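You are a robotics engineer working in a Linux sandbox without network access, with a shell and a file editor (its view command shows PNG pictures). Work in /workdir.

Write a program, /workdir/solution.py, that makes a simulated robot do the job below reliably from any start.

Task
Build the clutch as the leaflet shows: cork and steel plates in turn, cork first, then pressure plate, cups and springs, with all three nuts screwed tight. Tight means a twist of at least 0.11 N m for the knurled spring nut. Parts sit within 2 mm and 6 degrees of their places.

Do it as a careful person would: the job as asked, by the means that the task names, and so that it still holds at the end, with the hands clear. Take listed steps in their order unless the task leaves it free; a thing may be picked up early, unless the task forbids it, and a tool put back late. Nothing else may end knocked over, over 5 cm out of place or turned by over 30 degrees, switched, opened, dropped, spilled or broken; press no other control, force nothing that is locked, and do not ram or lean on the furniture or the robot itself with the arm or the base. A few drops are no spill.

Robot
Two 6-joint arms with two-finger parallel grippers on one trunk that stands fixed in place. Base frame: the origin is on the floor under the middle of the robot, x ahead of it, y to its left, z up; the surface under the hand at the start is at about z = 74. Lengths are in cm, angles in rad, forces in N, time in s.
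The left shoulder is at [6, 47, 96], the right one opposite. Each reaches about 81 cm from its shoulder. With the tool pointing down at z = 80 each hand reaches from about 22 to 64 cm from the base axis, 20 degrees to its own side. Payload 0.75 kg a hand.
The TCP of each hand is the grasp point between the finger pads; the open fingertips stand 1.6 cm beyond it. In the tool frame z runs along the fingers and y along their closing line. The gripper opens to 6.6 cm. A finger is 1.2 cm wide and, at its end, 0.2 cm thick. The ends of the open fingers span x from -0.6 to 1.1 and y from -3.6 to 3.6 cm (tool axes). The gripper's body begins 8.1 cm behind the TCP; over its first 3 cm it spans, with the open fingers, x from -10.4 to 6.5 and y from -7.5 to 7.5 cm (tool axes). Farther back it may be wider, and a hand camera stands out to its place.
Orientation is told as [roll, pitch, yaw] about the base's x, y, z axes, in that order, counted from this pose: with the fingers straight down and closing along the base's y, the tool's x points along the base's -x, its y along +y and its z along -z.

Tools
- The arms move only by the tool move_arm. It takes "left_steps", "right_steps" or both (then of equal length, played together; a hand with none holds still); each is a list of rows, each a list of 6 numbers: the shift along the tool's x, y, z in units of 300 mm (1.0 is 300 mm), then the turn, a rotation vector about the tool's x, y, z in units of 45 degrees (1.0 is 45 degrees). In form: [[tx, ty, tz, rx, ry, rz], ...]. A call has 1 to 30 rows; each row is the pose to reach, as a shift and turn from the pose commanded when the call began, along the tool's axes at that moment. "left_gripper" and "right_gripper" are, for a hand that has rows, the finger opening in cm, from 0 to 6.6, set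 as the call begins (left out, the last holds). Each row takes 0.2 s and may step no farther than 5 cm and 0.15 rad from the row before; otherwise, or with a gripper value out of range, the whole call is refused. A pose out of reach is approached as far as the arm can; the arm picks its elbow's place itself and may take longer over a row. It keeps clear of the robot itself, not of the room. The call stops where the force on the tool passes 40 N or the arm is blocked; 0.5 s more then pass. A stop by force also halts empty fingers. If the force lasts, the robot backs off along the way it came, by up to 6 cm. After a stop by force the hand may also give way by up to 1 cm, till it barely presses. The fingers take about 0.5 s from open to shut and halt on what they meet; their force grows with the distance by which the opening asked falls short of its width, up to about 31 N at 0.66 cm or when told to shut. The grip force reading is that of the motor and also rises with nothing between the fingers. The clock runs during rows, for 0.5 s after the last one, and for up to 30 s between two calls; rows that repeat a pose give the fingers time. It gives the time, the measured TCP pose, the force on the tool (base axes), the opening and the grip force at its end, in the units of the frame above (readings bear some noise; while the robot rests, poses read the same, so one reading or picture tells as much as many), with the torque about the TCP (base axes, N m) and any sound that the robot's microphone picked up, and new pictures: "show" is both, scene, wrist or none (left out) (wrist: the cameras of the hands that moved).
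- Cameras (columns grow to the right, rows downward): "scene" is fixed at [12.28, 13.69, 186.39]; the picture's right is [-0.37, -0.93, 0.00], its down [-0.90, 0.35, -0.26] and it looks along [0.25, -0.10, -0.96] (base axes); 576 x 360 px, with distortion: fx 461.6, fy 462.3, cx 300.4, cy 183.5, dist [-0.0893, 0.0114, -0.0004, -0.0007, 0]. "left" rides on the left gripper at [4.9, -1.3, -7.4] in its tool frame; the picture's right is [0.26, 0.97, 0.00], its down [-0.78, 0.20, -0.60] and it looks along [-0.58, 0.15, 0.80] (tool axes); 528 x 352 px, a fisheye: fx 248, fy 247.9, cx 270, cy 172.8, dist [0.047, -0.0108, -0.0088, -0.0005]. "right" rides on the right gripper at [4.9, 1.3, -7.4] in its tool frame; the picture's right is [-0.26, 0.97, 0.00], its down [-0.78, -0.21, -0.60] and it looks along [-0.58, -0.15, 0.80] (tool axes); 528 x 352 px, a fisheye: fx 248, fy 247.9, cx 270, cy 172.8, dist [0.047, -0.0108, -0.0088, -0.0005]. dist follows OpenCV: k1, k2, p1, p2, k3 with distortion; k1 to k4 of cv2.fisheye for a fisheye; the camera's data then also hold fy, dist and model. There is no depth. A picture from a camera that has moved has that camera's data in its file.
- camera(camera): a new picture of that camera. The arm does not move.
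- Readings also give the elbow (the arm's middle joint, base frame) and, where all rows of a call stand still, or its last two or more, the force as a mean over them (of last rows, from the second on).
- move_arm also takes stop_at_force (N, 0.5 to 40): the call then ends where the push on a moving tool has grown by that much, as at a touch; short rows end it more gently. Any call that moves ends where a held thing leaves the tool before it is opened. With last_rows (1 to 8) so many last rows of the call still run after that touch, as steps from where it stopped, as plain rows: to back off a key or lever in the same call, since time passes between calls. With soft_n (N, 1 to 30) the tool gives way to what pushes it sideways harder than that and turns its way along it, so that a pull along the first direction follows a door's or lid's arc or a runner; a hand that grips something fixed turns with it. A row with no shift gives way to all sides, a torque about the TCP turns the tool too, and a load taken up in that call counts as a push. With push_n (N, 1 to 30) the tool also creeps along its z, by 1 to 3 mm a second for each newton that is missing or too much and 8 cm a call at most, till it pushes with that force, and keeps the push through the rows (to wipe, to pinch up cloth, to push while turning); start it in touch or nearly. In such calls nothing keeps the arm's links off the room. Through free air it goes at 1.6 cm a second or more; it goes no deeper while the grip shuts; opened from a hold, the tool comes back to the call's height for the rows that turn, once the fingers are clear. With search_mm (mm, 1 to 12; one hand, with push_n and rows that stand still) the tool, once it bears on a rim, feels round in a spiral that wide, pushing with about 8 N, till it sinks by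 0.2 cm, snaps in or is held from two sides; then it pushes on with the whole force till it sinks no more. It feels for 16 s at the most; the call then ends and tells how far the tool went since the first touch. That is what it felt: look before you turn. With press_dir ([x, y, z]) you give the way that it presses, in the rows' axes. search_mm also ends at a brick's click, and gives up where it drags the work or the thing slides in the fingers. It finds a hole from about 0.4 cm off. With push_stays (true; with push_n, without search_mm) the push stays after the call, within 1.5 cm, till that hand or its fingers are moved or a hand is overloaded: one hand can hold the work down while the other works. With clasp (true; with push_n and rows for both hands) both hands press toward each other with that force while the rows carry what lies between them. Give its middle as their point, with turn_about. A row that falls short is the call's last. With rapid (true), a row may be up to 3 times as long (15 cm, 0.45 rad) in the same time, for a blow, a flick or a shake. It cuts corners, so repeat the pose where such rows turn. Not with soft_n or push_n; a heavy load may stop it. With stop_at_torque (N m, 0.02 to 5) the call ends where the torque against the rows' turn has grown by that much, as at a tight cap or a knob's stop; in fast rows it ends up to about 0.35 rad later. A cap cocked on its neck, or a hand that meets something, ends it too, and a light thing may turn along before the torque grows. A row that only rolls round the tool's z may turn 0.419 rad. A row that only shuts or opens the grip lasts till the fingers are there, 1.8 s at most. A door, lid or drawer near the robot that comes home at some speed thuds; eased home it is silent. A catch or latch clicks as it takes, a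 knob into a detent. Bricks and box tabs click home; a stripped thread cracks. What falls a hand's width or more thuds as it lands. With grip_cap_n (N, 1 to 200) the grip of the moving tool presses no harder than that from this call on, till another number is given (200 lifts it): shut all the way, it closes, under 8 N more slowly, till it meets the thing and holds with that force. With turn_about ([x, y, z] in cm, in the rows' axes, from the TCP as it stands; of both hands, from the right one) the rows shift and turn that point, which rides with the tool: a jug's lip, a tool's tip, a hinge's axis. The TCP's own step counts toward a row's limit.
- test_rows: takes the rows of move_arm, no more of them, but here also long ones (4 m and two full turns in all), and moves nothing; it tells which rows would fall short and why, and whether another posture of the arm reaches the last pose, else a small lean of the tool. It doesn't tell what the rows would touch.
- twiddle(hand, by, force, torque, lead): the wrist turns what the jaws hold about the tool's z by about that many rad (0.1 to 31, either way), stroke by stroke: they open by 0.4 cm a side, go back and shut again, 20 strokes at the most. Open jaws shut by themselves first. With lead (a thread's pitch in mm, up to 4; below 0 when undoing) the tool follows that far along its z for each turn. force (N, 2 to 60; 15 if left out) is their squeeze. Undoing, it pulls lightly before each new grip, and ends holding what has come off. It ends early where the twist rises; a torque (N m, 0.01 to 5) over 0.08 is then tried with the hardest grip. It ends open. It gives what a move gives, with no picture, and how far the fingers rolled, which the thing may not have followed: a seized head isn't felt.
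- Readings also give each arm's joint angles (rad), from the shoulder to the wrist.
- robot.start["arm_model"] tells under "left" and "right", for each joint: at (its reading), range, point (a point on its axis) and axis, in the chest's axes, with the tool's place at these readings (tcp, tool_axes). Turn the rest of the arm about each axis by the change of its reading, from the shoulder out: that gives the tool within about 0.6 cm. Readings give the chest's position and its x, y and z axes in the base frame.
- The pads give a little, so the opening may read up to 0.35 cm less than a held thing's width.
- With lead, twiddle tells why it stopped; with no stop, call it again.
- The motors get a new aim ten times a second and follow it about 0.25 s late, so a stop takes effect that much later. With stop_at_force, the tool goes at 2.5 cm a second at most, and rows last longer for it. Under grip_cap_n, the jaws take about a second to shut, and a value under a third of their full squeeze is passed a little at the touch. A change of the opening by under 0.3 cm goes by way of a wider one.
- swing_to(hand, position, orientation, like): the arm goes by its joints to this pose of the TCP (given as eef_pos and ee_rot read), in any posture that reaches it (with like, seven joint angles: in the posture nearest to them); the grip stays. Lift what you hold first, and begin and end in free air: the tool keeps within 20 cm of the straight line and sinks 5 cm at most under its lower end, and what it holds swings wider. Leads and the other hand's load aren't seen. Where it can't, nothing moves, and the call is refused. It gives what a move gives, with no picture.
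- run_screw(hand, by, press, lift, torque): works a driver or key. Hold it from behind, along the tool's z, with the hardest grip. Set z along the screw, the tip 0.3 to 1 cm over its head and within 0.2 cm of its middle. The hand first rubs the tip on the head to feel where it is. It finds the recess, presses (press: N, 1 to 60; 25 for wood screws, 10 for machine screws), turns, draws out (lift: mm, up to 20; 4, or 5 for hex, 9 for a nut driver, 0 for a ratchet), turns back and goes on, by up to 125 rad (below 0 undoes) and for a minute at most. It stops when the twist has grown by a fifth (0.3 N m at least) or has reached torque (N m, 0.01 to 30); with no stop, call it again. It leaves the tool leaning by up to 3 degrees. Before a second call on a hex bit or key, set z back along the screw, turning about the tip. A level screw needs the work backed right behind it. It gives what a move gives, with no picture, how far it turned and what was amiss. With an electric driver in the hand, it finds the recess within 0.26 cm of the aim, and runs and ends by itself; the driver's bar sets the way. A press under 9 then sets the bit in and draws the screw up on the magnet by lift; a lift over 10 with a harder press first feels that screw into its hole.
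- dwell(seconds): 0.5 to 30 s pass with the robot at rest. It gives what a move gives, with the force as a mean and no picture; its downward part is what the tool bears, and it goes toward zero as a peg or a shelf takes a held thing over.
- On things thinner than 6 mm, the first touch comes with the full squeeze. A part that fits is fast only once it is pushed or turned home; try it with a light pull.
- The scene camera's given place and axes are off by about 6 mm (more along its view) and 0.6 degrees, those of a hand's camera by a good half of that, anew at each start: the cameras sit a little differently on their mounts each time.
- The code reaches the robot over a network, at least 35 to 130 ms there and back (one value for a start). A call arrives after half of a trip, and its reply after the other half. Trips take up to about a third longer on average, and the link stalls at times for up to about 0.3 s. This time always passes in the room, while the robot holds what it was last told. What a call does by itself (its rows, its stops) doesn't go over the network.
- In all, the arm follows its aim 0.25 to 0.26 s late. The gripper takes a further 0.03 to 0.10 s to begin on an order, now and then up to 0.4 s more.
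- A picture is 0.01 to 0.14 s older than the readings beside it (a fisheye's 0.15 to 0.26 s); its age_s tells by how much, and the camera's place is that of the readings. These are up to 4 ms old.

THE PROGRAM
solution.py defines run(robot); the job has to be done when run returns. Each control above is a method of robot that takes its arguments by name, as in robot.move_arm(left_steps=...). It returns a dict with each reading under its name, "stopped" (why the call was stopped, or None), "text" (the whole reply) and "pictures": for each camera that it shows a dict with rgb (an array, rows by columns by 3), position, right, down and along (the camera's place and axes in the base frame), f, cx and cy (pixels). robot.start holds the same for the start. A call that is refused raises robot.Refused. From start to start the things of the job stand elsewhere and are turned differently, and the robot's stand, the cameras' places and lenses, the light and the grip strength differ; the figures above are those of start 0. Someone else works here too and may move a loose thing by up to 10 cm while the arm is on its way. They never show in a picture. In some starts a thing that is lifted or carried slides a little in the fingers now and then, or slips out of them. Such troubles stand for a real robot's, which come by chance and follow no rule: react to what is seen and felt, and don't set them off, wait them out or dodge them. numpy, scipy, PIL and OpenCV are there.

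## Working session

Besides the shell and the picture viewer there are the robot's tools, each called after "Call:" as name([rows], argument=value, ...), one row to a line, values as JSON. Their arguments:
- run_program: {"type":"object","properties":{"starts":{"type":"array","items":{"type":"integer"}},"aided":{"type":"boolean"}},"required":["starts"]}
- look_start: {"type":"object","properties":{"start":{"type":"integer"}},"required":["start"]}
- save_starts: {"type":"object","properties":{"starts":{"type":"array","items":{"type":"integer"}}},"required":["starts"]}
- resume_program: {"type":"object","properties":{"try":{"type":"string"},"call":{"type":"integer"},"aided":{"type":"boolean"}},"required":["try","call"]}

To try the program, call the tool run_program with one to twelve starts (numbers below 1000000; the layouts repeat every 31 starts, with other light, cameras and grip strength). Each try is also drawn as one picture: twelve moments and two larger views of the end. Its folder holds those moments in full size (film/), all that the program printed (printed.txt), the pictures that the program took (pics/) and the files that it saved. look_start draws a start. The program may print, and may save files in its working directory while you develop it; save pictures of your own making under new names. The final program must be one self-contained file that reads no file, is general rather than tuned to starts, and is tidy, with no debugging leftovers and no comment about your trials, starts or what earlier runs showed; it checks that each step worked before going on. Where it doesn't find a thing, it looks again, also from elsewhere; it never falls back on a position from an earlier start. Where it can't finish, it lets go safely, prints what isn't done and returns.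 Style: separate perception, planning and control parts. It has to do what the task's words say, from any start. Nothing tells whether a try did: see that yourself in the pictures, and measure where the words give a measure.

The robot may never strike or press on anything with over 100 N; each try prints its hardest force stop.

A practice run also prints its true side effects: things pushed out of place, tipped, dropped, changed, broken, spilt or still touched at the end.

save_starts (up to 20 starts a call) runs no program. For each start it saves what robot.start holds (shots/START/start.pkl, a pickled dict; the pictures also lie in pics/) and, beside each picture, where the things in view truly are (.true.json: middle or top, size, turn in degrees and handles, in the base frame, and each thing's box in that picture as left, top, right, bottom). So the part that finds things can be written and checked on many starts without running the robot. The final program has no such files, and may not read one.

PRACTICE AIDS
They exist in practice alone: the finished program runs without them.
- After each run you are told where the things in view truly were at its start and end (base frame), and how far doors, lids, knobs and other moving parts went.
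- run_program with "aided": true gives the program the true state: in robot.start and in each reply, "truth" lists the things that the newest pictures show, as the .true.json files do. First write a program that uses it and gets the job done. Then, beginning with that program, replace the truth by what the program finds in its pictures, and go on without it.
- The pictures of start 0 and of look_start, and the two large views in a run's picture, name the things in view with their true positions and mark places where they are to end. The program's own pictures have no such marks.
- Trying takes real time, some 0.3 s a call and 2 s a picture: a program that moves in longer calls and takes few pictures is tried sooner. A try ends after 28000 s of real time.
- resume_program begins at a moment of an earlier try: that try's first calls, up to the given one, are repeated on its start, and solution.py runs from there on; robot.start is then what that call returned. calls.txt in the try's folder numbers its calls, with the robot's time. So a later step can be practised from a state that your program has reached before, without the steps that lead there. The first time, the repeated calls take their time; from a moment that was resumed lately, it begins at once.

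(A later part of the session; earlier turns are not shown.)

```bash
cd /workdir && cat src/k_arm.py src/l_work.py src/m_survey.py dev/harness.py
```

```text
# --------------------------------------------------------------------------
# Control: one arm
# --------------------------------------------------------------------------

class Arm:
    """Moves one hand to true poses.

    A joint follows its aim only once that lies beyond the joint's friction (PLAY) and its
    sag, so the aims are led by that much; `slack` is where each aim lies within the play.
    """

    PLAY = np.array([4.0, 5.0, 5.0, 2.5, 2.5, 4.0]) * 1e-3
    LOADED_PLAY = np.array([0.0, 0.011, 0.0, 0.0, 0.0, 0.0])
    LIGHT = np.array([0, 0, 0, 1, 1, 1])
    SAG = np.array([-0.022, -0.02, 0.0])
    ROW_SHIFT, ROW_TURN, MOST_ROWS = 4.0, 0.13, 30

    def __init__(self, robot, hand, calibration):
        self.robot, self.hand, self.calibration = robot, hand, calibration
        self.linkage = calibration.linkage[hand]
        self.slack = np.zeros(6)
        self.read(robot.start)

    def read(self, reply):
        self.joints = self.linkage.joints(read_tool(reply, self.hand))
        self.gap = reply[self.hand + "_finger_gap"]
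        self.torque = np.array(reply[self.hand + "_wrist_torque"])
        self.reply = reply

    def tool(self):
        return self.calibration.tool(self.hand, self.joints)

    def joints_for(self, tool):
        return self.calibration.joints(self.hand, tool)

    def play(self, joints):
        return self.PLAY + self.LOADED_PLAY * self.linkage.levers(joints)[0]

    def aim(self, joints, slack):
        aim = joints + slack
        aim[Calibration.SAGGING] += self.SAG * self.linkage.levers(joints)
        return aim

    def aims(self, path):
        """The poses to command for passing through joint readings, and the readings and slack at the end."""
        slack, before = self.slack * self.LIGHT, self.joints
        poses = [self.linkage.forward(self.aim(self.joints, self.slack))]
        for joints in path:
            moving = np.abs(joints - before) > 4e-4
            slack = np.where(moving, self.play(joints) * np.sign(joints - before), slack)
            before = np.where(moving, joints, before)
            last, following = poses[-1], self.linkage.forward(self.aim(before, slack))
            step = step_between(last, following)
            count = 1 + int(max(np.linalg.norm(step[:3]) / 4.9, np.linalg.norm(step[3:]) / 0.147))
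            poses += [blend(last, following, (k + 1) / count) for k in range(count)]
        return poses, before, slack

    def send(self, steps, gap=None, **options):
        """Plays steps from the commanded pose, in cm and rad along the tool's axes."""
        rows = [list(np.r_[step[:3] / 30, step[3:] / (np.pi / 4)]) for step in np.array(steps, float)]
        if gap is not None:
            options[self.hand + "_gripper"] = float(np.clip(gap, 0, 6.6))
        self.read(self.robot.move_arm(**{self.hand + "_steps": rows}, **options))

    def follow(self, path, gap=None, rest=0, **options):
        """Passes through joint readings, one a row, and stays at the last for `rest` more rows."""
        poses, joints, slack = self.aims(path)
        if len(poses) - 1 + rest > self.MOST_ROWS:
            part = min(len(path) * 2 // 3, self.MOST_ROWS - 4)
            self.follow(path[:part], gap, **{**options, "show": "none"})
            return self.follow(path[part:], None, rest, **options)
        self.send([step_between(poses[0], aim) for aim in poses[1:] + poses[-1:] * rest], gap, **options)
        self.slack = np.clip(slack + joints - self.joints, -self.play(joints), self.play(joints))
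        self.heed_stop()

    def heed_stop(self):
        """A stop puts the aims where the joints are; any but the asked one on torque is a setback."""
        if self.reply["stopped"]:
            self.slack = self.joints - self.aim(self.joints, 0)
            if "torque grew" not in self.reply["stopped"]:
                raise Setback(self.reply["stopped"])

    def roll(self, angle, pivot, **options):
        """Turns the wrist alone, about a line along the fingers; this shakes the other joints to their aims."""
        count = 1 + int(abs(angle) / 0.4)
        self.send([np.r_[0, 0, 0, 0, 0, angle * (k + 1) / count] for k in range(count)],
                  turn_about=[float(pivot[0]), float(pivot[1]), 0.0], **options)
        self.slack = self.slack * np.exp(-abs(angle) / 2)
        self.slack[5] = np.sign(angle) * self.PLAY[5]
        self.heed_stop()

    def rows_for(self, start, end, stride):
        step = step_between(start, end)
        return 1 + int(max(np.linalg.norm(step[:3]) / stride, np.linalg.norm(step[3:]) / self.ROW_TURN))

    def glide(self, tool, stride=2.0, **options):
        """Goes straight to a pose."""
        start = self.tool()
        count = self.rows_for(start, tool, stride)
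        self.follow([self.joints_for(blend(start, tool, (k + 1) / count)) for k in range(count)], **options)

    def travel(self, waypoints, **options):
        """Goes through joint readings, easing in and out."""
        corners = np.array([self.joints] + list(waypoints))
        fine = np.concatenate([np.linspace(a, b, 20, endpoint=False) for a, b in zip(corners, corners[1:])]
                              + [corners[-1:]])
        tools = [self.linkage.forward(joints) for joints in fine]
        steps = np.array([step_between(a, b) for a, b in zip(tools, tools[1:])])
        costs = np.maximum(np.linalg.norm(steps[:, :3], axis=1) / self.ROW_SHIFT,
                           np.linalg.norm(steps[:, 3:], axis=1) / self.ROW_TURN) + 1e-9
        progress = np.r_[0, np.cumsum(costs)]
        count = int(progress[-1] + 3)
        pace = np.minimum(np.minimum(np.arange(count), np.arange(count)[::-1]) * 0.35 + 0.3, 1.0)
        marks = np.cumsum(pace) / pace.sum() * progress[-1]
        self.follow(np.array([np.interp(marks, progress, column) for column in fine.T]).T, **options)

    def miss(self, tool, point):
        """How far a point that rides with the tool is from where a pose would put it, and the turn about the vertical."""
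        return self.miss_at(self.joints, tool, point)

    def miss_at(self, joints, tool, point):
        now = self.calibration.tool(self.hand, joints)
        return np.r_[apply(tool, point) - apply(now, point), turn_vector(tool[:3, :3] @ now[:3, :3].T)[2]]

    def edge(self, tool, point, stride=1.0, **options):
        """Brings a riding point to its place: the height by the arm, the rest by the wrist, which has little play."""
        rise = self.miss(tool, point)[2]
        joints = self.joints_for(raised(self.tool(), rise)) if abs(rise) > 0.12 else self.joints.copy()
        for _ in range(2):
            axes, pivots = (rows[3:] for rows in self.linkage.axes(joints + self.calibration.offsets(self.hand, joints)))
            answer = np.c_[np.cross(axes, apply(tool, point) - pivots)[:, :2], axes[:, 2]].T
            joints[3:] += np.linalg.solve(answer, self.miss_at(joints, tool, point)[[0, 1, 3]])
        count = 1 + int(max(abs(rise) / stride, np.abs(joints - self.joints).max() / self.ROW_TURN))
        self.follow(np.linspace(self.joints, joints, count + 1)[1:], **options)

    def settle(self, tool, point, within=0.07, tries=4):
        """Corrects the hand till the readings put a riding point over its place."""
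        for _ in range(tries):
            miss = self.miss(tool, point)
            if np.hypot(miss[0], miss[1]) < within and abs(miss[3]) < 0.012:
                return
            self.edge(raised(tool, -miss[2]), point)

    def grip(self, gap, **options):
        self.follow([self.joints], gap, rest=2, **options)

    def shot(self):
        """The picture of the last reply."""
        return Shot(self.hand, self.joints, self.gap, self.reply["pictures"][self.hand])


# --------------------------------------------------------------------------
# Control: looking, picking up and putting down
# --------------------------------------------------------------------------

class Load:
    """A part in a hand, and its pose in the tool's frame."""

    def __init__(self, part, hold, held):
        self.part, self.hold, self.held = part, hold, held
        self.shape = part.shape

    def points(self):
        return apply(self.held, self.shape.extent())

    def foot(self):
        """The middle of the part's underside, in the tool's frame."""
        return apply(self.held, self.shape.bottom * UP)


class Worker:
    """Does the single steps of the job, with one arm at a time."""

    def __init__(self, robot):
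        self.robot = robot
        self.scene = Scene(robot.start)
        self.space = Space(self.scene)
        self.planner = Planner(self.scene, self.space)
        self.arms = {hand: Arm(robot, hand, self.scene.calibration) for hand in SIDES}
        self.arm, self.load = None, None
        self.parked = set()

    def use(self, hand):
        """Makes a hand the working one, with the other out of its way."""
        for other in set(SIDES) - {hand} - self.parked:
            self.arm = self.arms[other]
            self.go(pose(DOWNWARD, (32, 50 * SIDES[other], 100)))
        self.arm, self.parked = self.arms[hand], set(SIDES) - {hand}

    def go(self, tool, **options):
        arm = self.arm
        points = [HAND_BODY, finger_points(max(arm.gap, options.get("gap") or 0))[::3]]
        points += [self.load.points()] if self.load else []
        arm.travel(self.space.route(arm.hand, arm.joints, arm.joints_for(tool), np.concatenate(points)), **options)

    def picture(self):
        return self.scene.calibration.picture(self.arm.shot())

    def look(self, target, distance, spin=0.0):
        """Takes a picture of a point, if the working hand can."""
        tool = self.space.view(self.arm.hand, np.asarray(target, float), distance, spin)
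        if tool is None:
            return None
        self.go(tool, gap=6.6, **SEE)
        return self.picture()

    def sight(self, part, reach):
        """Finds a loose part anew in the newest picture."""
        fit = self.scene.refit(self.picture(), part, reach)
        note('sight', part.shape.name, tell(fit.pose), '%.2f %d' % (fit.support, fit.count), step_between(part.pose, fit.pose)[:3], true_near(self, part.shape, fit.pose))
        if fit.support < part.shape.least_support:
            raise Setback("the %s is not where it was" % part.shape.name)
        change = fit.pose @ inverse(part.pose)
        part.pose = fit.pose
        return change

    def pick(self, part, move):
        arm, hold = self.arm, move.hold
        tool = move.grasp @ hold.tool
        self.go(raised(tool, Planner.HOVER), gap=max(hold.width + ROOM, 4.0), **SEE)
        tool = self.sight(part, 1.2) @ tool
        arm.glide(raised(tool, 2.0), 1.0, **SEE)
        tool = self.sight(part, 0.4) @ tool
        arm.edge(raised(tool, 1.0), hold.pinch, gap=hold.width + ROOM + 0.3)
        arm.settle(tool, hold.pinch, 0.12)
        arm.edge(tool, hold.pinch)
        note('pick miss', arm.miss(tool, hold.pinch))
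        arm.settle(tool, hold.pinch, 0.1, 2)
        arm.grip(0)
        note('gap', arm.gap, 'of', hold.width, arm.miss(tool, hold.pinch))
        if abs(arm.gap - hold.width + 0.12) > 0.35:
            raise Setback("the fingers missed the %s" % part.shape.name)
        gripped = tool @ inverse(hold.tool)
        held = inverse(arm.tool()) @ gripped
        held[1, 3] -= apply(held, apply(hold.tool, hold.pinch))[1]
        self.load = Load(part, hold, held)
        self.scene.parts.remove(part)
        arm.glide(raised(arm.tool(), Planner.HOVER), 1.5, **SEE)
        self.check_load()

    def check_load(self):
        """Finds how the part lies in the fingers now, and gives the picture."""
        load, tool, picture = self.load, self.arm.tool(), self.picture()
        if self.arm.gap < load.hold.width - 0.6:
            raise Setback("the %s slipped out" % load.shape.name)
        fit = self.scene.refit_held(picture, tool, load.shape, load.held)
        note('held', in_tool(load.held, inverse(tool) @ fit.pose), '%.2f %d' % (fit.support, fit.count), tell(fit.pose), true_near(self, load.shape, fit.pose))
        load.held = inverse(tool) @ fit.pose
        load.part.pose = fit.pose
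        return picture

    def let_go(self, sweep=0.0, height=Planner.HOVER):
        """Opens the fingers and lifts them away, after sweeping them away from the part's middle."""
        arm, outward = self.arm, unit(self.arm.tool()[:3, :3] @ ((-self.load.held[:3, 3]) * (0, 1, 0)))
        arm.grip(self.load.hold.width + 0.5)
        pinch, self.load = self.load.hold.pinch, None
        if sweep:
            arm.edge(shifted(arm.tool(), sweep * outward), pinch, rest=1)
        arm.glide(raised(arm.tool(), height), 1.5, **SEE)

    def put_down(self, place):
        arm, load = self.arm, self.load
        self.go(raised(place, Planner.HOVER) @ inverse(load.held), **SEE)
        self.check_load()
        arm.glide(raised(place, 1.2) @ inverse(load.held), 1.2)
        arm.edge(raised(place, 0.05) @ inverse(load.held), load.foot(), 0.5)
        note('put miss', arm.miss(place @ inverse(load.held), load.foot()))
        load.part.pose = shifted(place, np.r_[apply(arm.tool(), load.foot())[:2] - place[:2, 3], 0])
        self.scene.parts.append(load.part)
        self.let_go()
        self.sight(load.part, 0.8)

    def over_seat(self, place, bottom):
        """The tool's pose with the held part's underside at this height over its place in the basket."""
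        lifted = raised(place, bottom - place[2, 3] - self.load.shape.bottom)
        return self.scene.basket.pose @ lifted @ inverse(self.load.held)

    def check_aim(self, settled):
        fit = self.scene.refit_basket(self.check_load(), [self.load.part], settled)
        note('  in basket', tell(inverse(fit.pose) @ self.arm.tool() @ self.load.held), '%.2f %d' % (fit.support, fit.count), tell(fit.pose), true_near(self, Basket, fit.pose))
        return fit.support > 0.4 and fit.count > 25

    def line_up(self, place, bottom, settled):
        """Lowers the held part to a height, and centres it there by what the camera sees."""
        arm = self.arm
        arm.edge(self.over_seat(place, bottom), self.load.foot())
        arm.settle(self.over_seat(place, bottom), self.load.foot(), 0.1)
        arm.follow([arm.joints], show="wrist")
        if not self.check_aim(settled) and not settled:
            raise Setback("the basket is not where it was")
        arm.settle(self.over_seat(place, bottom), self.load.foot())
        note('lined', arm.miss(self.over_seat(place, bottom), self.load.foot()))

    def bring(self, place):
        """Brings the held part to just over the studs, right above its place."""
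        self.go(self.over_seat(place, 12.0), **SEE)
        self.check_aim(False)
        self.arm.glide(self.over_seat(place, 10.2), 1.0)
        self.line_up(place, Basket.stud_top + 0.6, False)

    def insert(self, seat, place):
        arm = self.arm
        self.bring(place)
        self.line_up(place, Basket.wall_top + 0.45, True)
        height = self.planner.release_height(seat._replace(pose=place), self.load.held)
        tool = self.over_seat(place, place[2, 3] + seat.shape.bottom + height)
        arm.edge(tool, self.load.foot(), 0.5)
        note('insert miss', arm.miss(tool, self.load.foot()), arm.force, 'drop', height)
        self.let_go(0.4 * isinstance(seat.shape, SteelPlate))


SEE = {"rest": 2, "show": "wrist"}


# --------------------------------------------------------------------------
# Control: looking the table over
# --------------------------------------------------------------------------

class Surveyor:
    """Finds the things on the table."""

    # Targets ahead of the table's middle and toward the hand's own side, distances, and turns of the wrist.
    TRAY_VIEWS = [(0, 29, 36, 0.0), (-12, 38, 30, -0.7), (0, 29, 28, -1.6), (0, 29, 28, 1.6)]
    TABLE_VIEWS = [(12, 42, 28, 0.7), (15, 22, 28, 0.0), (14, 4, 28, -0.5), (0, 10, 28, 0.0),
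                   (-13, 2, 28, 0.5), (-15, 20, 28, 0.0)]

    def __init__(self, worker):
        self.worker, self.scene = worker, worker.scene

    def views(self, hand, views, offset=(0, 0)):
        """Looks at places on the table one after the other, and yields the shots."""
        side = SIDES[hand]
        self.worker.use(hand)
        for x, y, distance, spin in views:
            target = apply(self.scene.middle(), (x + offset[0], side * (y + offset[1]), 1))
            if self.worker.look(target, distance, side * spin):
                yield self.worker.arm.shot()

    def find_tray(self, hand):
        if self.scene.spot_tray(self.worker.arms[hand].shot()):
            return
        self.worker.use(hand)
        for x, y in itertools.product((42, 52), (0, -14, 14)):
            if self.worker.look((x, 10 + 32 * SIDES[hand] + y, TABLE), 38):
                if self.scene.spot_tray(self.worker.arm.shot()):
                    return
        raise Setback("the %s tray was not found" % hand)

    def find_basket(self):
        for offset, hand in itertools.product(((0, 0), (-8, 0), (4, 8)), SIDES):
            for _ in self.views(hand, [(0, 0, 34, 0.0)], offset):
                if self.scene.spot_basket(self.worker.picture(), self.scene.middle()[:3, 3], 18):
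                    return
        raise Setback("the basket was not found")

    def find_leaflet(self):
        for x, hand in itertools.product((-12, -18), SIDES):
            tool = self.scene.middle() @ pose(pointing(0, 15 * DEG), (x, 10 * SIDES[hand], 28))
            if np.isfinite(self.worker.space.strain(hand, tool)):
                self.worker.use(hand)
                self.worker.go(tool, **SEE)
                if self.scene.spot_leaflet(self.worker.picture()):
                    return

    def survey(self):
        """Calibrates both arms while they look the table over, and gives their shots."""
        scene, shots = self.scene, []
        for hand in SIDES:
            self.find_tray(hand)
        scene.leaflet = Thing(Leaflet(), scene.middle() @ flat_pose(15, 0, 0))
        for hand in SIDES:
            for views in (self.TRAY_VIEWS, self.TABLE_VIEWS):
                for shot in self.views(hand, views):
                    scene.calibrate(shot)
                    shots.append(shot)
                if not scene.basket:
                    self.find_basket()
                    self.find_leaflet()
        scene.calibration.solve(3)
        return shots




# ---- development harness ----
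import pickle, time, os, sys, types, glob
np.set_printoptions(suppress=True, linewidth=200, precision=2)
class Logged:
    def __init__(s, robot, n=0):
        s.r = robot; s.Refused = robot.Refused; s.start = robot.start; s.n = n; s.last = robot.start; s.truth = robot.start.get('truth', [])
        s.f = open('log.pkl', 'wb'); pickle.dump(('start', {}, robot.start), s.f); s.f.flush()
    def __getattr__(s, name):
        if name.startswith('_'): raise AttributeError(name)
        def call(**kw):
            s.n += 1
            try: r = getattr(s.r, name)(**kw)
            except s.Refused as e:
                pickle.dump((name, kw, str(e)), s.f); s.f.flush(); raise
            pickle.dump((name, kw, r), s.f); s.f.flush(); s.last = r
            if r.get('pictures'): s.truth = r.get('truth', [])
            if r.get('stopped'): note('STOPPED', r['stopped'][:150])
            odd = [l for l in r['text'].split('\n') if not l.startswith(('time', 'left_', 'right_', 'chest', 'pictures', 'stopped', 'left joints allow', 'right joints allow'))]
            if odd: note('TEXT', ' | '.join(odd)[:400])
            return r
        return call
_notes = open('notes.txt', 'w', buffering=1)
_robot = []
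def note(*a): print('[%d]' % (_robot[0].n if _robot else 0), *a, file=_notes)
def logged(robot, n=0):
    _robot[:] = [Logged(robot, n)]; return _robot[0]
def _module():
    m = types.ModuleType(__name__); m.__dict__.update(globals()); sys.modules[__name__] = m
class _P(pickle.Pickler):
    def persistent_id(s, o): return 'robot' if isinstance(o, Logged) else None
class _U(pickle.Unpickler):
    def persistent_load(s, i): return _robot[0]
    def find_class(s, m, n): return globals()[n] if m == __name__ or m == 'solution' else super().find_class(m, n)
def checkpoint(state, tag=''):
    _module()
    with open('state_%d.pkl' % _robot[0].n, 'wb') as f: _P(f).dump((_robot[0].last['time'], state))
    note('checkpoint', tag)
def restore(robot):
    """the newest checkpoint whose time is that of robot.start"""
    start = os.getcwd().split('_start')[-1]
    for p in sorted(glob.glob('/workdir/runs/*_start%s/state_*.pkl' % start), key=os.path.getmtime)[::-1]:
        if p.startswith(os.getcwd()): continue
        logged(robot, int(p.split('_')[-1][:-4])) if not _robot else None
        with open(p, 'rb') as f: t, state = _U(f).load()
        if abs(t - robot.start['time']) < .3:
            _robot[0].n = int(p.split('_')[-1][:-4]); note('restored', p); return state
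    raise RuntimeError('no checkpoint at %s' % robot.start['time'])
def tell(T): return '%s yaw %.1f lean %.1f' % (T[:3, 3].round(2), yaw_of(T) / DEG, lean_of(T) / DEG)
def in_tool(a, b): return np.r_[b[:3, 3] - a[:3, 3], turn_vector(b[:3, :3] @ a[:3, :3].T) / DEG]
def true_near(shape, T):
    c = [t for t in _robot[0].truth if t['name'].endswith(shape.name)]
    if not c: return ''
    t = min(c, key=lambda t: np.linalg.norm(t['centre'] - T[:3, 3])); return 'TRUE', t['centre'], t['yaw'], t['tilt']
```

```bash
cd /workdir && cat exp/e5.py exp/e7.py exp/e8.py dev/lib.py dev/tr.py dev/u1.py dev/u2.py dev/w6.py
```

```text
KIND={'cork plate':CorkPlate,'steel plate':SteelPlate,'pressure plate':PressurePlate,'spring cup':Cup,'clutch spring':Spring,'knurled spring nut':Nut}
def marks(w,shot,wide=False):
    cal=w.scene.calibration;pic=cal.picture(shot)
    for t in list(w.scene.trays.values())+([w.scene.basket] if w.scene.basket else []):
        P=t.shape.edges(pic.eye_in(t.pose))[0]
        if pic.shows(pic.project(apply(t.pose,P))).mean()<.35: continue
        f=nearby_fit(pic,t.shape,t.pose,doubt(1,1,2,2))
        if wide and t is not w.scene.basket: f=max(f,find_tray(pic,t.shape,t.pose[:3,3],5),key=merit)
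        if merit(f)>(.4 if t is w.scene.basket else .55): cal.note(shot,pic,t,f)
    cal.solve(3 if wide else 1)
def survey(w):
    sc=w.scene;cal=sc.calibration;things=[]
    def gather():
        for t in w.robot.truth:
            things[:]=[o for o in things if np.linalg.norm(np.array(o['centre'])-t['centre'])>.6 or o['name']!=t['name']]+[t]
    for h,side in SIDES.items():
        sh=w.arms[h].shot();cal.learn_mount(sh);pic=cal.picture(sh)
        f=find_tray(pic,Tray(side),np.array([48,10+32*side,TABLE]),22)
        sc.trays[h]=Thing(Tray(side),standing(f.pose));cal.note(sh,pic,sc.trays[h],f)
    cal.solve(4);gather()
    mid=(sc.trays['left'].pose[:3,3]+sc.trays['right'].pose[:3,3])/2
    sc.leaflet=Thing(Leaflet(),flat_pose(mid[0]+15,mid[1],TABLE))
    for h,side in SIDES.items():
        w.use(h);arm=w.arm;T=sc.trays[h].pose
        for k,(x,y,d,spin) in enumerate([(0,-3,36,0),(-10,4,30,-.7),(7,4,30,.7),(0,-31,34,0),(-14,-24,30,.5),(10,-24,30,-.5),(0,-3,28,1.6),(0,-3,28,-1.6)]):
            if w.look(apply(T,(x,y*side,1)),d,spin*side) is None: continue
            marks(w,arm.shot(),k<2);gather()
            if k==3 and h=='left':
                f=find_basket(w.picture(),Basket(),mid,16);assert merit(f)>.38
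                sc.basket=Thing(Basket(),standing(f.pose));V=pose(pointing(0,15*DEG),(mid[0]-10,mid[1]+8,102))
                arm.glide(V if w.space.strain(h,V)<9 else arm.tool(),**SEE)
                f=find_leaflet(w.picture(),Leaflet(),flat_pose(mid[0]+18,mid[1],TABLE));sc.leaflet.pose=standing(f.pose)
    cal.solve(3);return things
def inventory(w,things):
    b=[t for t in things if 'basket' in t['name']][0];G=w.scene.basket.pose@inverse(flat_pose(*b['centre'][:2],TABLE,b['yaw']*DEG))
    for t in things:
        if t['name'] not in KIND: continue
        s=KIND[t['name']]();z=t['foot_top_z']
        if isinstance(s,Plate): P=flat_pose(*t['centre'][:2],z[0]+s.thick,(t['yaw']+{CorkPlate:0,SteelPlate:30,PressurePlate:-30}[type(s)])*DEG)
        else: P=flat_pose(*t['centre'])
        w.scene.parts.append(Thing(s,G@P))
    note(len(w.scene.parts),'parts')
def close_look(w,part):
    for h in sorted(SIDES,key=lambda h:np.linalg.norm(part.pose[:3,3]-w.scene.calibration.linkage[h].shoulder)):
        w.use(h)
        if w.look(part.pose[:3,3],20 if isinstance(part.shape,Plate) else 14) is not None: w.sight(part,1.5);return
def fetch(w,seat):
    sc=w.scene;free=lambda p:not any(o.pose[2,3]>p.pose[2,3]+.1 and apart(o.pose,p.pose)<9 and isinstance(o.shape,PressurePlate) and isinstance(p.shape,Plate) for o in sc.parts)
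    for p in sc.parts:
        if isinstance(seat.shape,SteelPlate) and isinstance(p.shape,PressurePlate) and not all(map(free,sc.parts)):
            close_look(w,p);m=w.planner.aside(p);note('ASIDE',m.cost,m.hand,m.hold.lean/DEG,tell(m.place));w.use(m.hand);w.pick(p,m);w.put_down(m.place);break
    part=min((p for p in sc.parts if type(p.shape) is type(seat.shape)),key=lambda p:apart(p.pose,sc.basket.pose))
    close_look(w,part)
    while True:
        t=time.process_time();m,last=w.planner.to_seat(part,seat);note('MOVE',part.shape.name,'%.2f'%m.cost,m.hand,m.hold.lean/DEG,last,tell(m.place),'cpu %.1f'%(time.process_time()-t))
        try: w.use(m.hand);w.pick(part,m)
        except Setback as e:
            note('SETBACK',e);print(e);w.load=None;w.arm.glide(raised(w.arm.tool(),3),gap=4)
            if part not in sc.parts: sc.parts.append(part)
            close_look(w,part);continue
        if last: return part,m
        w.put_down(m.place)
def laid(w,seat):
    B=w.scene.basket;pic=w.picture()
    w.scene.refit_basket(pic,[Thing(seat.shape,B.pose@seat.pose)]);f=w.scene.seat_fit(pic,seat)
    note('LAID',tell(f.pose),'want',tell(seat.pose),'%.2f %d'%(f.support,f.count),true_near(w,seat.shape,B.pose@f.pose),true_near(w,Basket,B.pose))
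    B.shape.mounted.append(Thing(seat.shape,seat.pose))
def mount(w,seat):
    part,m=fetch(w,seat);w.insert(seat,m.place);laid(w,seat)
def run(robot):
    if robot.start['time']>1: w=restore(robot)
    else: w=Worker(logged(robot));inventory(w,survey(w));checkpoint(w,'survey')
    B=w.scene.basket.shape;B.mounted=[Thing(s.shape,s.pose) for s in seats(B)[:len(B.mounted)]]
    for seat in seats(Basket())[len(B.mounted):14]:
        mount(w,seat);checkpoint(w,seat.shape.name)
def roll(arm,to,pivot,step=.4,**kw):
    d=to-arm.joints[5];n=1+int(abs(d)/step);c=np.r_[pivot[:2],0]
    arm.send([np.r_[c-rot_z(a)@c,0,0,a] for a in d*np.arange(1,n+1)/n],**kw) if step<.15 else arm.send([np.r_[0,0,0,0,0,a] for a in d*np.arange(1,n+1)/n],turn_about=list(c),**kw)
def nut(w,seat,test):
    part,m=fetch(w,seat);arm=w.arm;h=arm.hand;w.bring(m.place);B=w.scene.basket
    tip=np.array([.24,0,1.6]);foot=w.load.foot();note('foot',foot)
    def at(): return apply(inverse(B.pose)@arm.tool(),tip)-np.r_[m.place[:2,3],0]
    def state(tag): note(tag,'t %.0f'%arm.reply['time'],'tip',at(),'q6 %.2f'%arm.joints[5],'gap',arm.gap,arm.reply[h+'_finger_force'],arm.force,arm.reply[h+'_wrist_torque'][2],true_near(w,Nut,B.pose@m.place)[1:],true_near(w,Basket,B.pose)[2:])
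    def regrip(q):
        arm.send([np.zeros(6)]*2,2.3)
        try: roll(arm,q,tip)
        except w.robot.Refused as e: note('refused',e);roll(arm,q,tip,.14)
        state('  back');a=at()
        t=shifted(arm.tool(),(B.pose@pose(None,(*m.place[:2,3],np.clip(a[2],8.35,8.9))))[:3,3]-apply(arm.tool(),tip))
        if not 8.15<a[2]<9.1: arm.edge(t,tip,.5);state('  edged')
        arm.settle(t,tip,.12,2)
        arm.send([np.zeros(6)]*3,0)
    arm.edge(w.over_seat(m.place,8.15),foot,.3,show='wrist');state('down')
    turned=0
    while turned<5.6*2*np.pi:
        q=arm.joints[5];to=min(2.7,q+5.61*2*np.pi-turned)
        try: roll(arm,to,tip,stop_at_torque=.12)
        except w.robot.Refused as e: note('refused',e);roll(arm,to,tip,.14,stop_at_torque=.12)
        turned+=arm.joints[5]-q;state('turned %.2f'%(turned/2/np.pi))
        if arm.reply['stopped']: break
        regrip(-2.7)
    for k in range(22):
        q=arm.joints[5];roll(arm,q+(.3 if k<4 else .15),tip,.05,show='wrist' if k%2 else 'none');turned+=arm.joints[5]-q;state('slow %.2f'%(turned/2/np.pi))
        if k==17: regrip(-1)
    for tq in test:
        arm.read(w.robot.twiddle(hand=h,by=.6,force=30,torque=tq,lead=1.0));arm.send([np.zeros(6)],show='wrist');state('twiddle %s'%tq)
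    arm.send([np.zeros(6)]*2,2.3)
    w.load=None;arm.glide(raised(arm.tool(),4.5),1.5,**SEE);laid(w,seat)
def run(robot):
    w=Worker(logged(robot));inventory(w,survey(w))
    B=w.scene.basket.shape;S=seats(B);B.mounted=[Thing(s.shape,s.pose) for s in S[:7]]
    for k in (7,8,11): mount(w,S[k])
    nut(w,S[14],(.11,.14,.17))
def run(robot):
    w=Worker(logged(robot));shots=Surveyor(w).survey();sc=w.scene
    for shape,h in ((PressurePlate(),'right'),(SteelPlate(),'right'),(CorkPlate(),'left')):
        S=sc.suspect_plates([s for s in shots if s.hand==h][:4],shape,sc.trays[h].pose[:3,3],14)
        sc.parts+=[Thing(shape,P) for s,P in S[:{3:1}.get(shape.symmetry,4)] if s>.5]
    K=[Cup(),Spring(),Nut()];todo=[];looks=[]
    for shape,S in zip(K,sc.suspect_sleeves(shots,K,sc.middle()[:3,3],54)): todo+=[(shape,s,P) for s,P in S[:5]]
    for shape,s,P in sorted(todo,key=lambda t:t[2][1,3]):
        for h in sorted(SIDES,key=lambda h:np.linalg.norm(P[:3,3]-sc.calibration.linkage[h].shoulder)):
            w.use(h)
            if w.look(P[:3,3],15) is not None: looks.append((shape,s,P,w.arm.shot(),w.robot.truth));break
    checkpoint((w.scene,shots,looks),'survey')
import os,glob,pickle,json,sys
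os.environ['OPENBLAS_NUM_THREADS']='1'
for f in sorted(glob.glob('/workdir/src/*.py')): exec(compile(open(f).read(),f,'exec'))
from mont import load,grid,save,up
np.set_printoptions(suppress=True,linewidth=200,precision=2)
def read_cam(d):
    u,_,v=np.linalg.svd(np.c_[d['right'],d['down'],d['along']]);return pose(u@v,d['position'])
def overlay(pic,items,k=3,crop=None,mask=False,gamma=1):
    im=(255*(np.clip(pic.colour,0,255)/255)**gamma).astype(np.uint8)
    if mask: im[pic.free==0]=im[pic.free==0]//2+np.array([0,0,100],np.uint8)
    im=up(im,k).copy();U=[]
    for it,col in zip(items,[(0,255,0),(255,0,255),(0,255,255),(255,255,0)]*9):
        P,D,s=it[0].edges(pic.eye_in(it[1]));u=pic.project(apply(it[1],P[s]));u=u[pic.shows(u)];U.append(u)
        for a in u: cv2.circle(im,tuple(int(v) for v in ((a+.5)*k-.5)*4),3,col,-1,cv2.LINE_AA,2)
    if crop:
        u=np.concatenate(U);c=((u.min(0)+u.max(0))/2 if len(u) else np.array([264,100]))
        x0=int(np.clip(c[0]-crop[0]/2,0,528-crop[0]));y0=int(np.clip(c[1]-crop[1]/2,0,352-crop[1]))
        im=im[y0*k:(y0+crop[1])*k,x0*k:(x0+crop[0])*k]
    return np.ascontiguousarray(im)
def label(im,t):
    cv2.putText(im,t,(3,14),0,.5,(0,0,0),3);cv2.putText(im,t,(3,14),0,.5,(255,255,0),1);return im
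def shape_bundle(views,names,prior,spreads=(2,1.5,1,1,.8,.7,.7),sig=.3):
    """views: [pic, shape, guess, pose]; tunes class attributes"""
    cls=type(views[0][1]);x0=np.array([getattr(cls,n) for n in names],float)
    for sp in spreads:
        H=np.eye(len(names))/sig**2;x=np.array([getattr(cls,n) for n in names],float);b=H@(x0-x)
        for v in views:
            pic,sh,g,T=v;f=fit_shape(pic,sh,g,prior,(sp,),T);v[3]=T=f.pose
            eye=pic.eye_in(T);P,D,s=sh.edges(eye);s=s&pic.shows(pic.project(apply(T,P)))
            if s.sum()<8: continue
            m,w,J,_=edge_offsets(pic,T,P[s],D[s],sp);S=[];w=w*.15
            for n in names:
                a=getattr(cls,n);setattr(cls,n,a+1e-4);S.append(np.sum(J[:,:3]*(sh.edges(eye)[0]-P)[s],1)/1e-4);setattr(cls,n,a)
            S=np.array(S).T;A=np.linalg.inv(J.T*w@J+prior);C=S.T*w@J
            H+=S.T*w@S-C@A@C.T;b+=S.T*w@m-C@A@(J.T*w@m+prior@step_between(T,g))
        for n,v in zip(names,x+np.linalg.solve(H,b)): setattr(cls,n,float(v))
    print(', '.join('%s %.3f(%.3f)'%(n,getattr(cls,n),e) for n,e in zip(names,np.sqrt(np.diag(np.linalg.inv(H))))))
def start_pic(S,h):
    d=S['pictures'][h];pic=Picture(d,read_cam(d));f=find_fingertips(pic,read_tool(S,h),S[h+'_finger_gap'])
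    for hull in Fingertips(S[h+'_finger_gap']).hulls(): pic.hide(apply(f.pose,hull))
    return pic
def read_log(path):
    L=[]
    with open(glob.glob('/workdir/runs/%s/log.pkl'%path)[0],'rb') as f:
        while True:
            try: L.append(pickle.load(f))
            except EOFError: return L
def shots_of(L,cal):
    return [Shot(h,cal.linkage[h].joints(read_tool(r,h)),r[h+'_finger_gap'],r['pictures'][h]) for n,kw,r in L if isinstance(r,dict) for h in SIDES if h in r.get('pictures',{})]
def standing(p): return flat_pose(p[0,3],p[1,3],TABLE,yaw_of(p))
def calibrate(L,most=40):
    S=L[0][2];cal=Calibration(S);SH=shots_of(L,cal);tr={};B=None
    for sh in SH[:2]:
        side=SIDES[sh.hand];cal.learn_mount(sh);pic=cal.picture(sh);f=find_tray(pic,Tray(side),np.array([48,10+32*side,74.]),22)
        tr[sh.hand]=Thing(Tray(side),standing(f.pose));cal.note(sh,pic,tr[sh.hand],f)
    cal.solve(4)
    for k,sh in enumerate(SH[2:most]):
        pic=cal.picture(sh)
        for t in tr.values():
            if pic.shows(pic.project(apply(t.pose,t.shape.edges(None)[0]))).mean()<.35: continue
            f=nearby_fit(pic,t.shape,t.pose,doubt(1,1,2,2))
            if merit(f)<.6: f=max(f,find_tray(pic,t.shape,t.pose[:3,3],5),key=merit)
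            if merit(f)>.55: cal.note(sh,pic,t,f)
        cal.solve(2)
    return cal,SH,tr
def all_truth(L):
    things=[]
    for n,kw,r in L:
        for t in (r.get('truth',[]) if isinstance(r,dict) else []):
            things=[o for o in things if np.linalg.norm(np.array(o['centre'])-t['centre'])>.6 or o['name']!=t['name']]+[t]
    return things
KIND={'cork plate':CorkPlate,'steel plate':SteelPlate,'pressure plate':PressurePlate,'spring cup':Cup,'clutch spring':Spring,'knurled spring nut':Nut}
class _U(pickle.Unpickler):
    def persistent_load(s,i): return None
    def find_class(s,m,n):
        if m=='<run_path>': return globals().get(n) or type(n,(),{})
        return super().find_class(m,n)
def state(run,n): return _U(open(glob.glob('/workdir/runs/%s*/state_%d.pkl'%(run,n))[0],'rb')).load()[1]
def survey_data(run):
    p=sorted(glob.glob('/workdir/runs/%s/state_*.pkl'%run),key=lambda p:int(p.split('_')[-1][:-4]))[0]
    sc,shots=_U(open(p,'rb')).load()[1][:2];L=read_log(run)[:27]
    return sc,shots,all_truth(L)
def saved(run,k=0): return _U(open(sorted(glob.glob('/workdir/runs/%s/state_*.pkl'%run),key=lambda p:int(p.split('_')[-1][:-4]))[k],'rb')).load()[1]

def note(*a): pass
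def tell(T): return '%s yaw %.1f lean %.1f' % (T[:3, 3].round(2), yaw_of(T) / DEG, lean_of(T) / DEG)
def true_near(*a): return ''
def in_tool(a, b): return np.r_[b[:3, 3] - a[:3, 3], turn_vector(b[:3, :3] @ a[:3, :3].T) / DEG]
import json,glob
def truth(s):
    out={}
    for c in ('scene','left','right'):
        for t in json.load(open(f'/workdir/shots/{s}/pics/000_{c}.true.json'))['things']:
            out[(t['name'],tuple(t['centre']))]=t
    return sorted(out.values(),key=lambda t:t['name'])
if __name__=='__main__':
  for s in range(4):
    print('--',s)
    for t in truth(s): print(t['name'],t['centre'],t['size'],t['yaw'],t['tilt'],t['foot_top_z'],{k:v for k,v in t.items() if k not in('name','centre','size','yaw','tilt','foot_top_z','box')})
from lib import *
run=sys.argv[1];a,b=int(sys.argv[2]),int(sys.argv[3]);L=read_log(run);ims=[]
for k in range(a,b+1):
    n,kw,r=L[k]
    if not isinstance(r,dict): print(k,r);continue
    h=kw.get('hand') or ('left' if 'left_steps' in kw else 'right')
    if len(sys.argv)>4: print(k,n,{x:(len(v) if 'steps' in x else v) for x,v in kw.items()},r['time'],r[h+'_eef_pos'],r[h+'_ee_rot'],r[h+'_finger_gap'],r[h+'_finger_force'],r[h+'_contact_force'],r['stopped'])
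    for c,d in r.get('pictures',{}).items(): ims.append(label(np.ascontiguousarray(d['rgb']),str(k)))
save('a',grid(ims,3))
from lib import *
# crops: run k,k,k  x0 y0 w h zoom
ims=[];x0,y0,w,h,z=map(int,sys.argv[1:6])
for a in sys.argv[6:]:
    run,ks=a.split(':');L=read_log(run)
    ks=range(*map(int,ks.split('-'))) if '-' in ks else map(int,ks.split(','))
    for k in ks:
        for c,d in L[k][2].get('pictures',{}).items():
            if c!='scene': ims.append(label(up(np.ascontiguousarray(d['rgb'][y0:y0+h,x0:x0+w]),z),str(k)))
save('a',grid(ims,max(1,1600//(w*z))))
from lib import *
import time
ims=[]
for run in sys.argv[1:]:
    sc,shots,looks=saved(run);o=[]
    for shape,s,P,shot,T in looks:
        pic=sc.calibration.picture(shot);t0=time.time();Q=sc.identify(pic,shape,P)
        o.append(shape.name[-3:]+('-' if Q is None else '%.0f'%(lean_of(Q)/DEG)+('T' if Q[2,3]>75.8 else '')))
    print(run,*sorted(o),'%.1f'%(time.time()-t0))
```

View /workdir/start0/pics/000_scene.png

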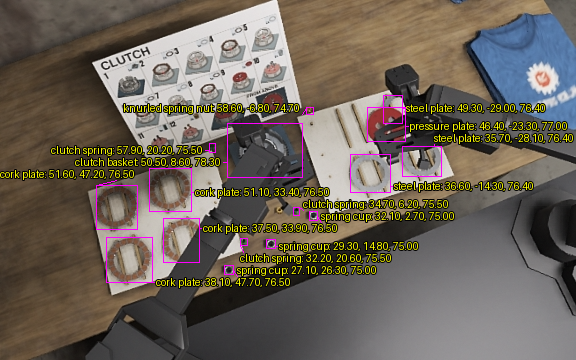

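```bash
cd /workdir && ls runs && for r in runs/019*; do echo $r; tail -60 $r/notes.txt | cut -c1-220; done 2>/dev/null | head -120
```

```text
015_start23
015_start24
015_start26
016_start24
016_start26
016_start28
017_start24
017_start26
017_start28
018_start24
018_start26
018_start55
020_start0
020_start17
020_start21
020_start27
020_start30
020_start5
020_start7
020_start9
runs/019*
```

```bash
cd /workdir && tail -62 runs/018_start26/notes.txt | cut -c1-200
```

```text
[97] sight nut [26.93 10.76 74.7 ] yaw 1.1 lean 0.6 0.42 72 [ 0.05 -0.01 -0.05] ('TRUE', [26.7, 10.6, 74.8], 116.0, 0)
[99] pick miss [ 0.03 -0.17  0.15 -0.  ]
[101] gap 1.37 of 1.48 [-0.02  0.06  0.18  0.  ]
[102] held [-0.05  0.02  0.02 -0.   -1.12  0.  ] 0.56 32 [26.81 10.93 79.05] yaw -59.0 lean 1.3 ('TRUE', [26.6, 10.8, 79.2], 115.0, 0)
[103] held [-0.06  0.02  0.16 -0.04  1.16 -0.  ] 0.53 33 [47.96 20.44 86.47] yaw -29.1 lean 1.1 ('TRUE', [47.8, 20.0, 86.6], 145.0, 2)
[103]   in basket [ 0.13  2.05 12.42] yaw 59.6 lean 1.2 0.46 208 [46.   20.59 74.03] yaw -88.8 lean 0.5 ('TRUE', [45.9, 20.2, 78.3], -90.0, 0)
[107] held [-0.02 -0.    0.01 -0.16 -0.14  0.  ] 0.40 36 [48.11 20.6  83.63] yaw -28.7 lean 1.1 ('TRUE', [47.9, 20.2, 83.8], 146.0, 1)
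[107]   in basket [0.   2.13 9.67] yaw 60.1 lean 0.7 0.50 165 [46.02 20.61 73.95] yaw -88.8 lean 0.4 ('TRUE', [45.9, 20.2, 78.3], -90.0, 0)
[107] lined [-0.03 -0.01  0.33 -0.  ]
[107] foot [0.18 0.04 2.37]
[108] down t 226 tip [-0.04 -0.03  8.94] q6 -0.06 gap 1.39 32.9 [ 1.1 -0.7  5.9] 0.04 ([48.0, 20.2, 83.1], 137.0, 0) (-90.0, 0)
[109] turned 0.44 t 228 tip [-0.03  0.02  8.87] q6 2.69 gap 1.39 32.7 [ 0.2 -0.4  7.9] 0.03 ([48.0, 20.2, 83.1], 137.0, 0) (-90.0, 0)
[111]   back t 233 tip [-0.27 -0.38  7.79] q6 -2.68 gap 2.29 0.3 [ 2.7 -2.1  2.2] -0.03 ([48.0, 20.2, 83.1], 137.0, 0) (-90.0, 0)
[112]   edged t 234 tip [-0.    0.17  9.02] q6 -2.70 gap 2.29 0.1 [ 1.9 -1.  -1.8] 0.01 ([48.0, 20.2, 83.1], 137.0, 0) (-90.0, 0)
[116] turned 1.29 t 242 tip [-0.23 -0.24  9.26] q6 2.69 gap 1.37 32.9 [ 1.1 -0.6  0.4] 0.06 ([48.0, 20.2, 83.1], 137.0, 0) (-90.0, 0)
[118]   back t 246 tip [-0.03  0.14  9.62] q6 -2.67 gap 2.3 0.1 [ 3.9 -1.3 -1.2] -0.03 ([48.0, 20.2, 83.1], 137.0, 0) (-90.0, 0)
[119]   edged t 247 tip [-0.05 -0.13  9.13] q6 -2.68 gap 2.3 0.0 [-1.2  0.8  0.7] -0.05 ([48.0, 20.2, 83.1], 137.0, 0) (-90.0, 0)
[122] turned 2.15 t 253 tip [-0.19  0.08  9.05] q6 2.68 gap 1.39 33.1 [ 4.1 -2.4  0.8] 0.06 ([48.0, 20.2, 83.1], 137.0, 0) (-90.0, 0)
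[124]   back t 258 tip [-0.02 -0.03  8.94] q6 -2.68 gap 2.28 0.1 [ 4.1 -2.3 -0.2] -0.07 ([48.0, 20.2, 83.1], 137.0, 0) (-90.0, 0)
[126] turned 3.00 t 264 tip [-0.22  0.02  8.88] q6 2.68 gap 1.37 33.2 [ 3.3 -3.1  0.2] 0.04 ([48.0, 20.2, 83.1], 137.0, 0) (-90.0, 0)
[128]   back t 268 tip [-0.07 -0.    8.95] q6 -2.68 gap 2.27 0.0 [ 3.4 -1.6 -1.4] -0.06 ([48.0, 20.2, 83.1], 137.0, 0) (-90.0, 0)
[130] turned 3.85 t 273 tip [-0.19  0.05  8.89] q6 2.68 gap 1.36 33.3 [ 4.5 -3.5  0.1] 0.05 ([48.0, 20.2, 83.1], 137.0, 0) (-90.0, 0)
[132]   back t 278 tip [-0.1   0.03  9.01] q6 -2.68 gap 2.3 0.1 [ 0.9 -0.3 -0.2] 0.01 ([48.0, 20.2, 83.1], 137.0, 0) (-90.0, 0)
[134] turned 4.71 t 283 tip [-0.2   0.11  8.95] q6 2.68 gap 1.36 33.4 [ 3.6 -2.3  0.4] 0.05 ([48.0, 20.2, 83.1], 137.0, 0) (-90.0, 0)
[136]   back t 287 tip [-0.04 -0.01  8.96] q6 -2.67 gap 2.33 0.0 [ 3.5 -2.4 -0.8] -0.04 ([48.0, 20.2, 83.1], 137.0, 0) (-90.0, 0)
[138] turned 5.56 t 292 tip [-0.21  0.1   8.91] q6 2.68 gap 1.37 33.4 [ 3.9 -1.6  0. ] 0.08 ([48.0, 20.2, 83.1], 137.0, 0) (-90.0, 0)
[140]   back t 297 tip [-0.04 -0.05  8.82] q6 -2.69 gap 2.33 0.0 [ 3.1 -2.8 -1.9] -0.07 ([48.0, 20.2, 83.1], 137.0, 0) (-90.0, 0)
[142] turned 5.61 t 300 tip [-0.09 -0.09  8.83] q6 -2.42 gap 1.39 33.3 [ 3.8 -2.   1.2] 0.05 ([48.0, 20.2, 83.1], 137.0, 0) (-90.0, 0)
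[144]   back t 302 tip [-0.2  -0.11  8.87] q6 -2.69 gap 2.27 0.0 [ 1.  -1.2 -0.5] 0.0 ([48.0, 20.2, 83.1], 137.0, 0) (-90.0, 0)
[147] slow 5.65 t 306 tip [ 0.05 -0.03  8.87] q6 -2.40 gap 1.36 32.7 [ 2.7 -2.2 -0.3] 0.06 ([48.0, 20.2, 83.1], 137.0, 0) (-90.0, 0)
[148] slow 5.70 t 308 tip [ 0.05 -0.11  8.87] q6 -2.09 gap 1.36 33.2 [ 1.7 -0.2  0. ] 0.05 ([47.9, 20.4, 82.5], -74.0, 0) (-89.0, 0)
[149] slow 5.75 t 310 tip [ 0.05 -0.19  8.87] q6 -1.80 gap 1.36 33.2 [ 1.5 -0.6 -0.3] 0.06 ([47.9, 20.4, 82.5], -74.0, 0) (-89.0, 0)
[150] slow 5.80 t 312 tip [ 0.   -0.26  8.85] q6 -1.49 gap 1.36 32.6 [-2.   0.2 -0.1] 0.02 ([47.9, 20.4, 82.5], -109.0, 0) (-89.0, 0)
[151] slow 5.82 t 313 tip [-0.02 -0.28  8.85] q6 -1.34 gap 1.35 33.6 [-2.5  0.2  0.7] 0.04 ([47.9, 20.4, 82.5], -109.0, 0) (-89.0, 0)
[152] slow 5.85 t 314 tip [-0.05 -0.31  8.85] q6 -1.19 gap 1.35 33.0 [-0.7  0.  -0.5] 0.04 ([47.9, 20.4, 82.5], -126.0, 0) (-89.0, 0)
[153] slow 5.87 t 316 tip [-0.08 -0.33  8.85] q6 -1.05 gap 1.35 33.3 [-2.4  1.8  0.4] 0.05 ([47.9, 20.4, 82.5], -126.0, 0) (-89.0, 0)
[154] slow 5.89 t 317 tip [-0.12 -0.35  8.85] q6 -0.90 gap 1.35 33.3 [-2.4  2.  -0.4] 0.04 ([47.9, 20.4, 82.5], -143.0, 0) (-89.0, 0)
[155] slow 5.92 t 318 tip [-0.16 -0.36  8.85] q6 -0.74 gap 1.37 32.9 [-3.6  2.8 -0.6] 0.07 ([47.9, 20.4, 82.5], -143.0, 0) (-89.0, 0)
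[156] slow 5.94 t 320 tip [-0.19 -0.35  8.84] q6 -0.60 gap 1.37 33.1 [-3.2  2.  -0.3] 0.04 ([47.9, 20.4, 82.5], -160.0, 0) (-89.0, 0)
[157] slow 5.96 t 321 tip [-0.23 -0.35  8.84] q6 -0.45 gap 1.37 33.1 [-3.   2.2 -0.1] 0.05 ([47.9, 20.4, 82.5], -160.0, 0) (-89.0, 0)
[158] slow 5.99 t 323 tip [-0.27 -0.34  8.84] q6 -0.30 gap 1.37 33.1 [-3.2  3.1  0.3] 0.06 ([47.9, 20.4, 82.5], -177.0, 0) (-89.0, 0)
[159] slow 6.01 t 324 tip [-0.31 -0.32  8.84] q6 -0.15 gap 1.37 33.1 [-4.3  2.2  0.1] 0.08 ([47.9, 20.4, 82.5], -177.0, 0) (-89.0, 0)
[160] slow 6.04 t 325 tip [-0.36 -0.32  8.84] q6 0.00 gap 1.37 32.8 [-5.8  3.9  0.2] 0.09 ([47.9, 20.4, 82.5], 166.0, 0) (-89.0, 0)
[161] slow 6.06 t 326 tip [-0.38 -0.28  8.84] q6 0.15 gap 1.37 33.0 [-2.7  3.  -0.6] 0.08 ([47.9, 20.4, 82.5], 166.0, 0) (-89.0, 0)
[162] slow 6.08 t 328 tip [-0.41 -0.26  8.84] q6 0.30 gap 1.37 32.7 [-2.9  2.7  0.2] 0.11 ([47.9, 20.4, 82.5], 149.0, 0) (-89.0, 0)
[163] slow 6.11 t 329 tip [-0.43 -0.22  8.84] q6 0.45 gap 1.37 33.5 [-3.   2.9 -0.5] 0.15 ([47.9, 20.4, 82.5], 149.0, 0) (-89.0, 0)
[164] slow 6.13 t 330 tip [-0.44 -0.19  8.84] q6 0.59 gap 1.37 32.7 [-2.3  2.4 -0.1] 0.16 ([47.9, 20.4, 82.5], 133.0, 0) (-89.0, 0)
[166]   back t 333 tip [ 0.16 -0.11  9.09] q6 -0.98 gap 2.36 0.1 [ 0.3 -0.8  0. ] -0.04 ([47.9, 20.4, 82.5], 133.0, 0) (-89.0, 0)
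[169] slow 6.15 t 337 tip [-0.24 -0.02  9.06] q6 -0.86 gap 1.33 33.4 [ 0.2 -0.6 -0.1] 0.15 ([47.9, 20.4, 82.5], 133.0, 0) (-89.0, 0)
[170] slow 6.18 t 338 tip [-0.24 -0.03  9.07] q6 -0.71 gap 1.36 32.4 [-2.3  0.2  0.2] 0.17 ([47.9, 20.4, 82.5], 127.0, 0) (-89.0, 0)
[171] slow 6.20 t 340 tip [-0.23  0.01  9.07] q6 -0.56 gap 1.37 32.6 [-0.9 -0.3  0.2] 0.26 ([47.9, 20.4, 82.5], 127.0, 0) (-89.0, 0)
[172] slow 6.22 t 341 tip [-0.19  0.04  9.07] q6 -0.42 gap 1.38 33.1 [-0.9  0.4 -0.3] 0.2 ([47.9, 20.4, 82.5], 124.0, 0) (-89.0, 0)
[173] TEXT fingers rolled: 0.593 | strokes: 1
[174] twiddle 0.11 t 349 tip [-0.14  0.05  9.11] q6 0.20 gap 2.26 0.1 [ 0.1 -1.3 -0.5] 0.02 ([47.9, 20.4, 82.5], 122.0, 0) (-89.0, 0)
[175] STOPPED the twist at the wrist rose to the torque asked for
[175] TEXT fingers rolled: 0.297 | strokes: 2
[176] twiddle 0.14 t 361 tip [-0.06 -0.01  9.14] q6 0.50 gap 2.28 0.0 [ 0.6 -0.4  0.3] 0.01 ([47.9, 20.4, 82.5], 125.0, 0) (-89.0, 0)
[177] STOPPED the twist at the wrist rose to the torque asked for
[177] TEXT fingers rolled: 0.576 | strokes: 2
[178] twiddle 0.17 t 375 tip [ 0.07 -0.04  9.15] q6 1.09 gap 2.27 0.0 [-0.9  1.3 -0.1] 0.01 ([47.9, 20.4, 82.5], 124.0, 0) (-89.0, 0)
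[180]   seat fits [0.25 0.21 0.15 0.13 0.07 0.05 0.08 0.06 0.08 0.1  0.09]
[180] LAID [0.12 2.15 9.26] yaw -0.0 lean 1.2 want [0.   2.11 9.4 ] yaw 0.0 lean 0.0 0.33 74 ('TRUE', [47.9, 20.4, 82.5], 124.0, 0) ('TRUE', [45.8, 20.3, 78.3], -89.0, 0)
```

```bash
cd /workdir && grep -h "LAID\|SETBACK\|STOPPED\|MOVE" runs/015_start24/notes.txt runs/015_start26/notes.txt | cut -c1-230
```

```text
[20] MOVE pressure plate 2.20 left 29.999999999999996 True [0.  0.  6.3] yaw -30.0 lean 0.0 cpu 0.5
[40] LAID [0.03 0.01 6.4 ] yaw 90.3 lean 0.3 want [0.  0.  6.3] yaw 90.0 lean 0.0 0.65 139 ('TRUE', [50.8, 17.7, 80.8], 151.0, 0) ('TRUE', [50.7, 17.8, 78.3], -89.0, 0)
[41] MOVE spring cup 0.25 left 0.0 True [0.   2.11 5.42] yaw 60.0 lean 0.0 cpu 1.0
[63] LAID [0.05 2.11 5.62] yaw -0.0 lean 0.3 want [0.   2.11 5.42] yaw 0.0 lean 0.0 0.71 40 ('TRUE', [52.9, 17.8, 79.6], -138.0, 0) ('TRUE', [50.7, 17.8, 78.3], -89.0, 0)
[64] MOVE spring cup 0.25 left 0.0 True [-1.83 -1.05  5.42] yaw 60.0 lean 0.0 cpu 1.1
[85] LAID [-1.88 -0.96  5.65] yaw -0.0 lean 0.8 want [-1.83 -1.05  5.42] yaw 0.0 lean 0.0 0.69 40 ('TRUE', [49.8, 19.6, 79.6], 30.0, 3) ('TRUE', [50.7, 17.8, 78.3], -89.0, 0)
[86] MOVE spring cup 0.35 left 0.0 True [ 1.83 -1.06  5.42] yaw 0.0 lean 0.0 cpu 1.2
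[105] LAID [ 1.75 -1.25  5.73] yaw 0.0 lean 1.8 want [ 1.83 -1.06  5.42] yaw 0.0 lean 0.0 0.72 40 ('TRUE', [49.6, 16.0, 79.6], -39.0, 3) ('TRUE', [50.7, 17.8, 78.3], -89.0, 0)
[20] MOVE pressure plate 0.27 right 14.999999999999998 False [51.65 -3.64 76.68] yaw 0.3 lean 0.0 cpu 0.8
[31] MOVE pressure plate 2.15 left 29.999999999999996 True [0.  0.  6.3] yaw 90.0 lean 0.0 cpu 0.4
```

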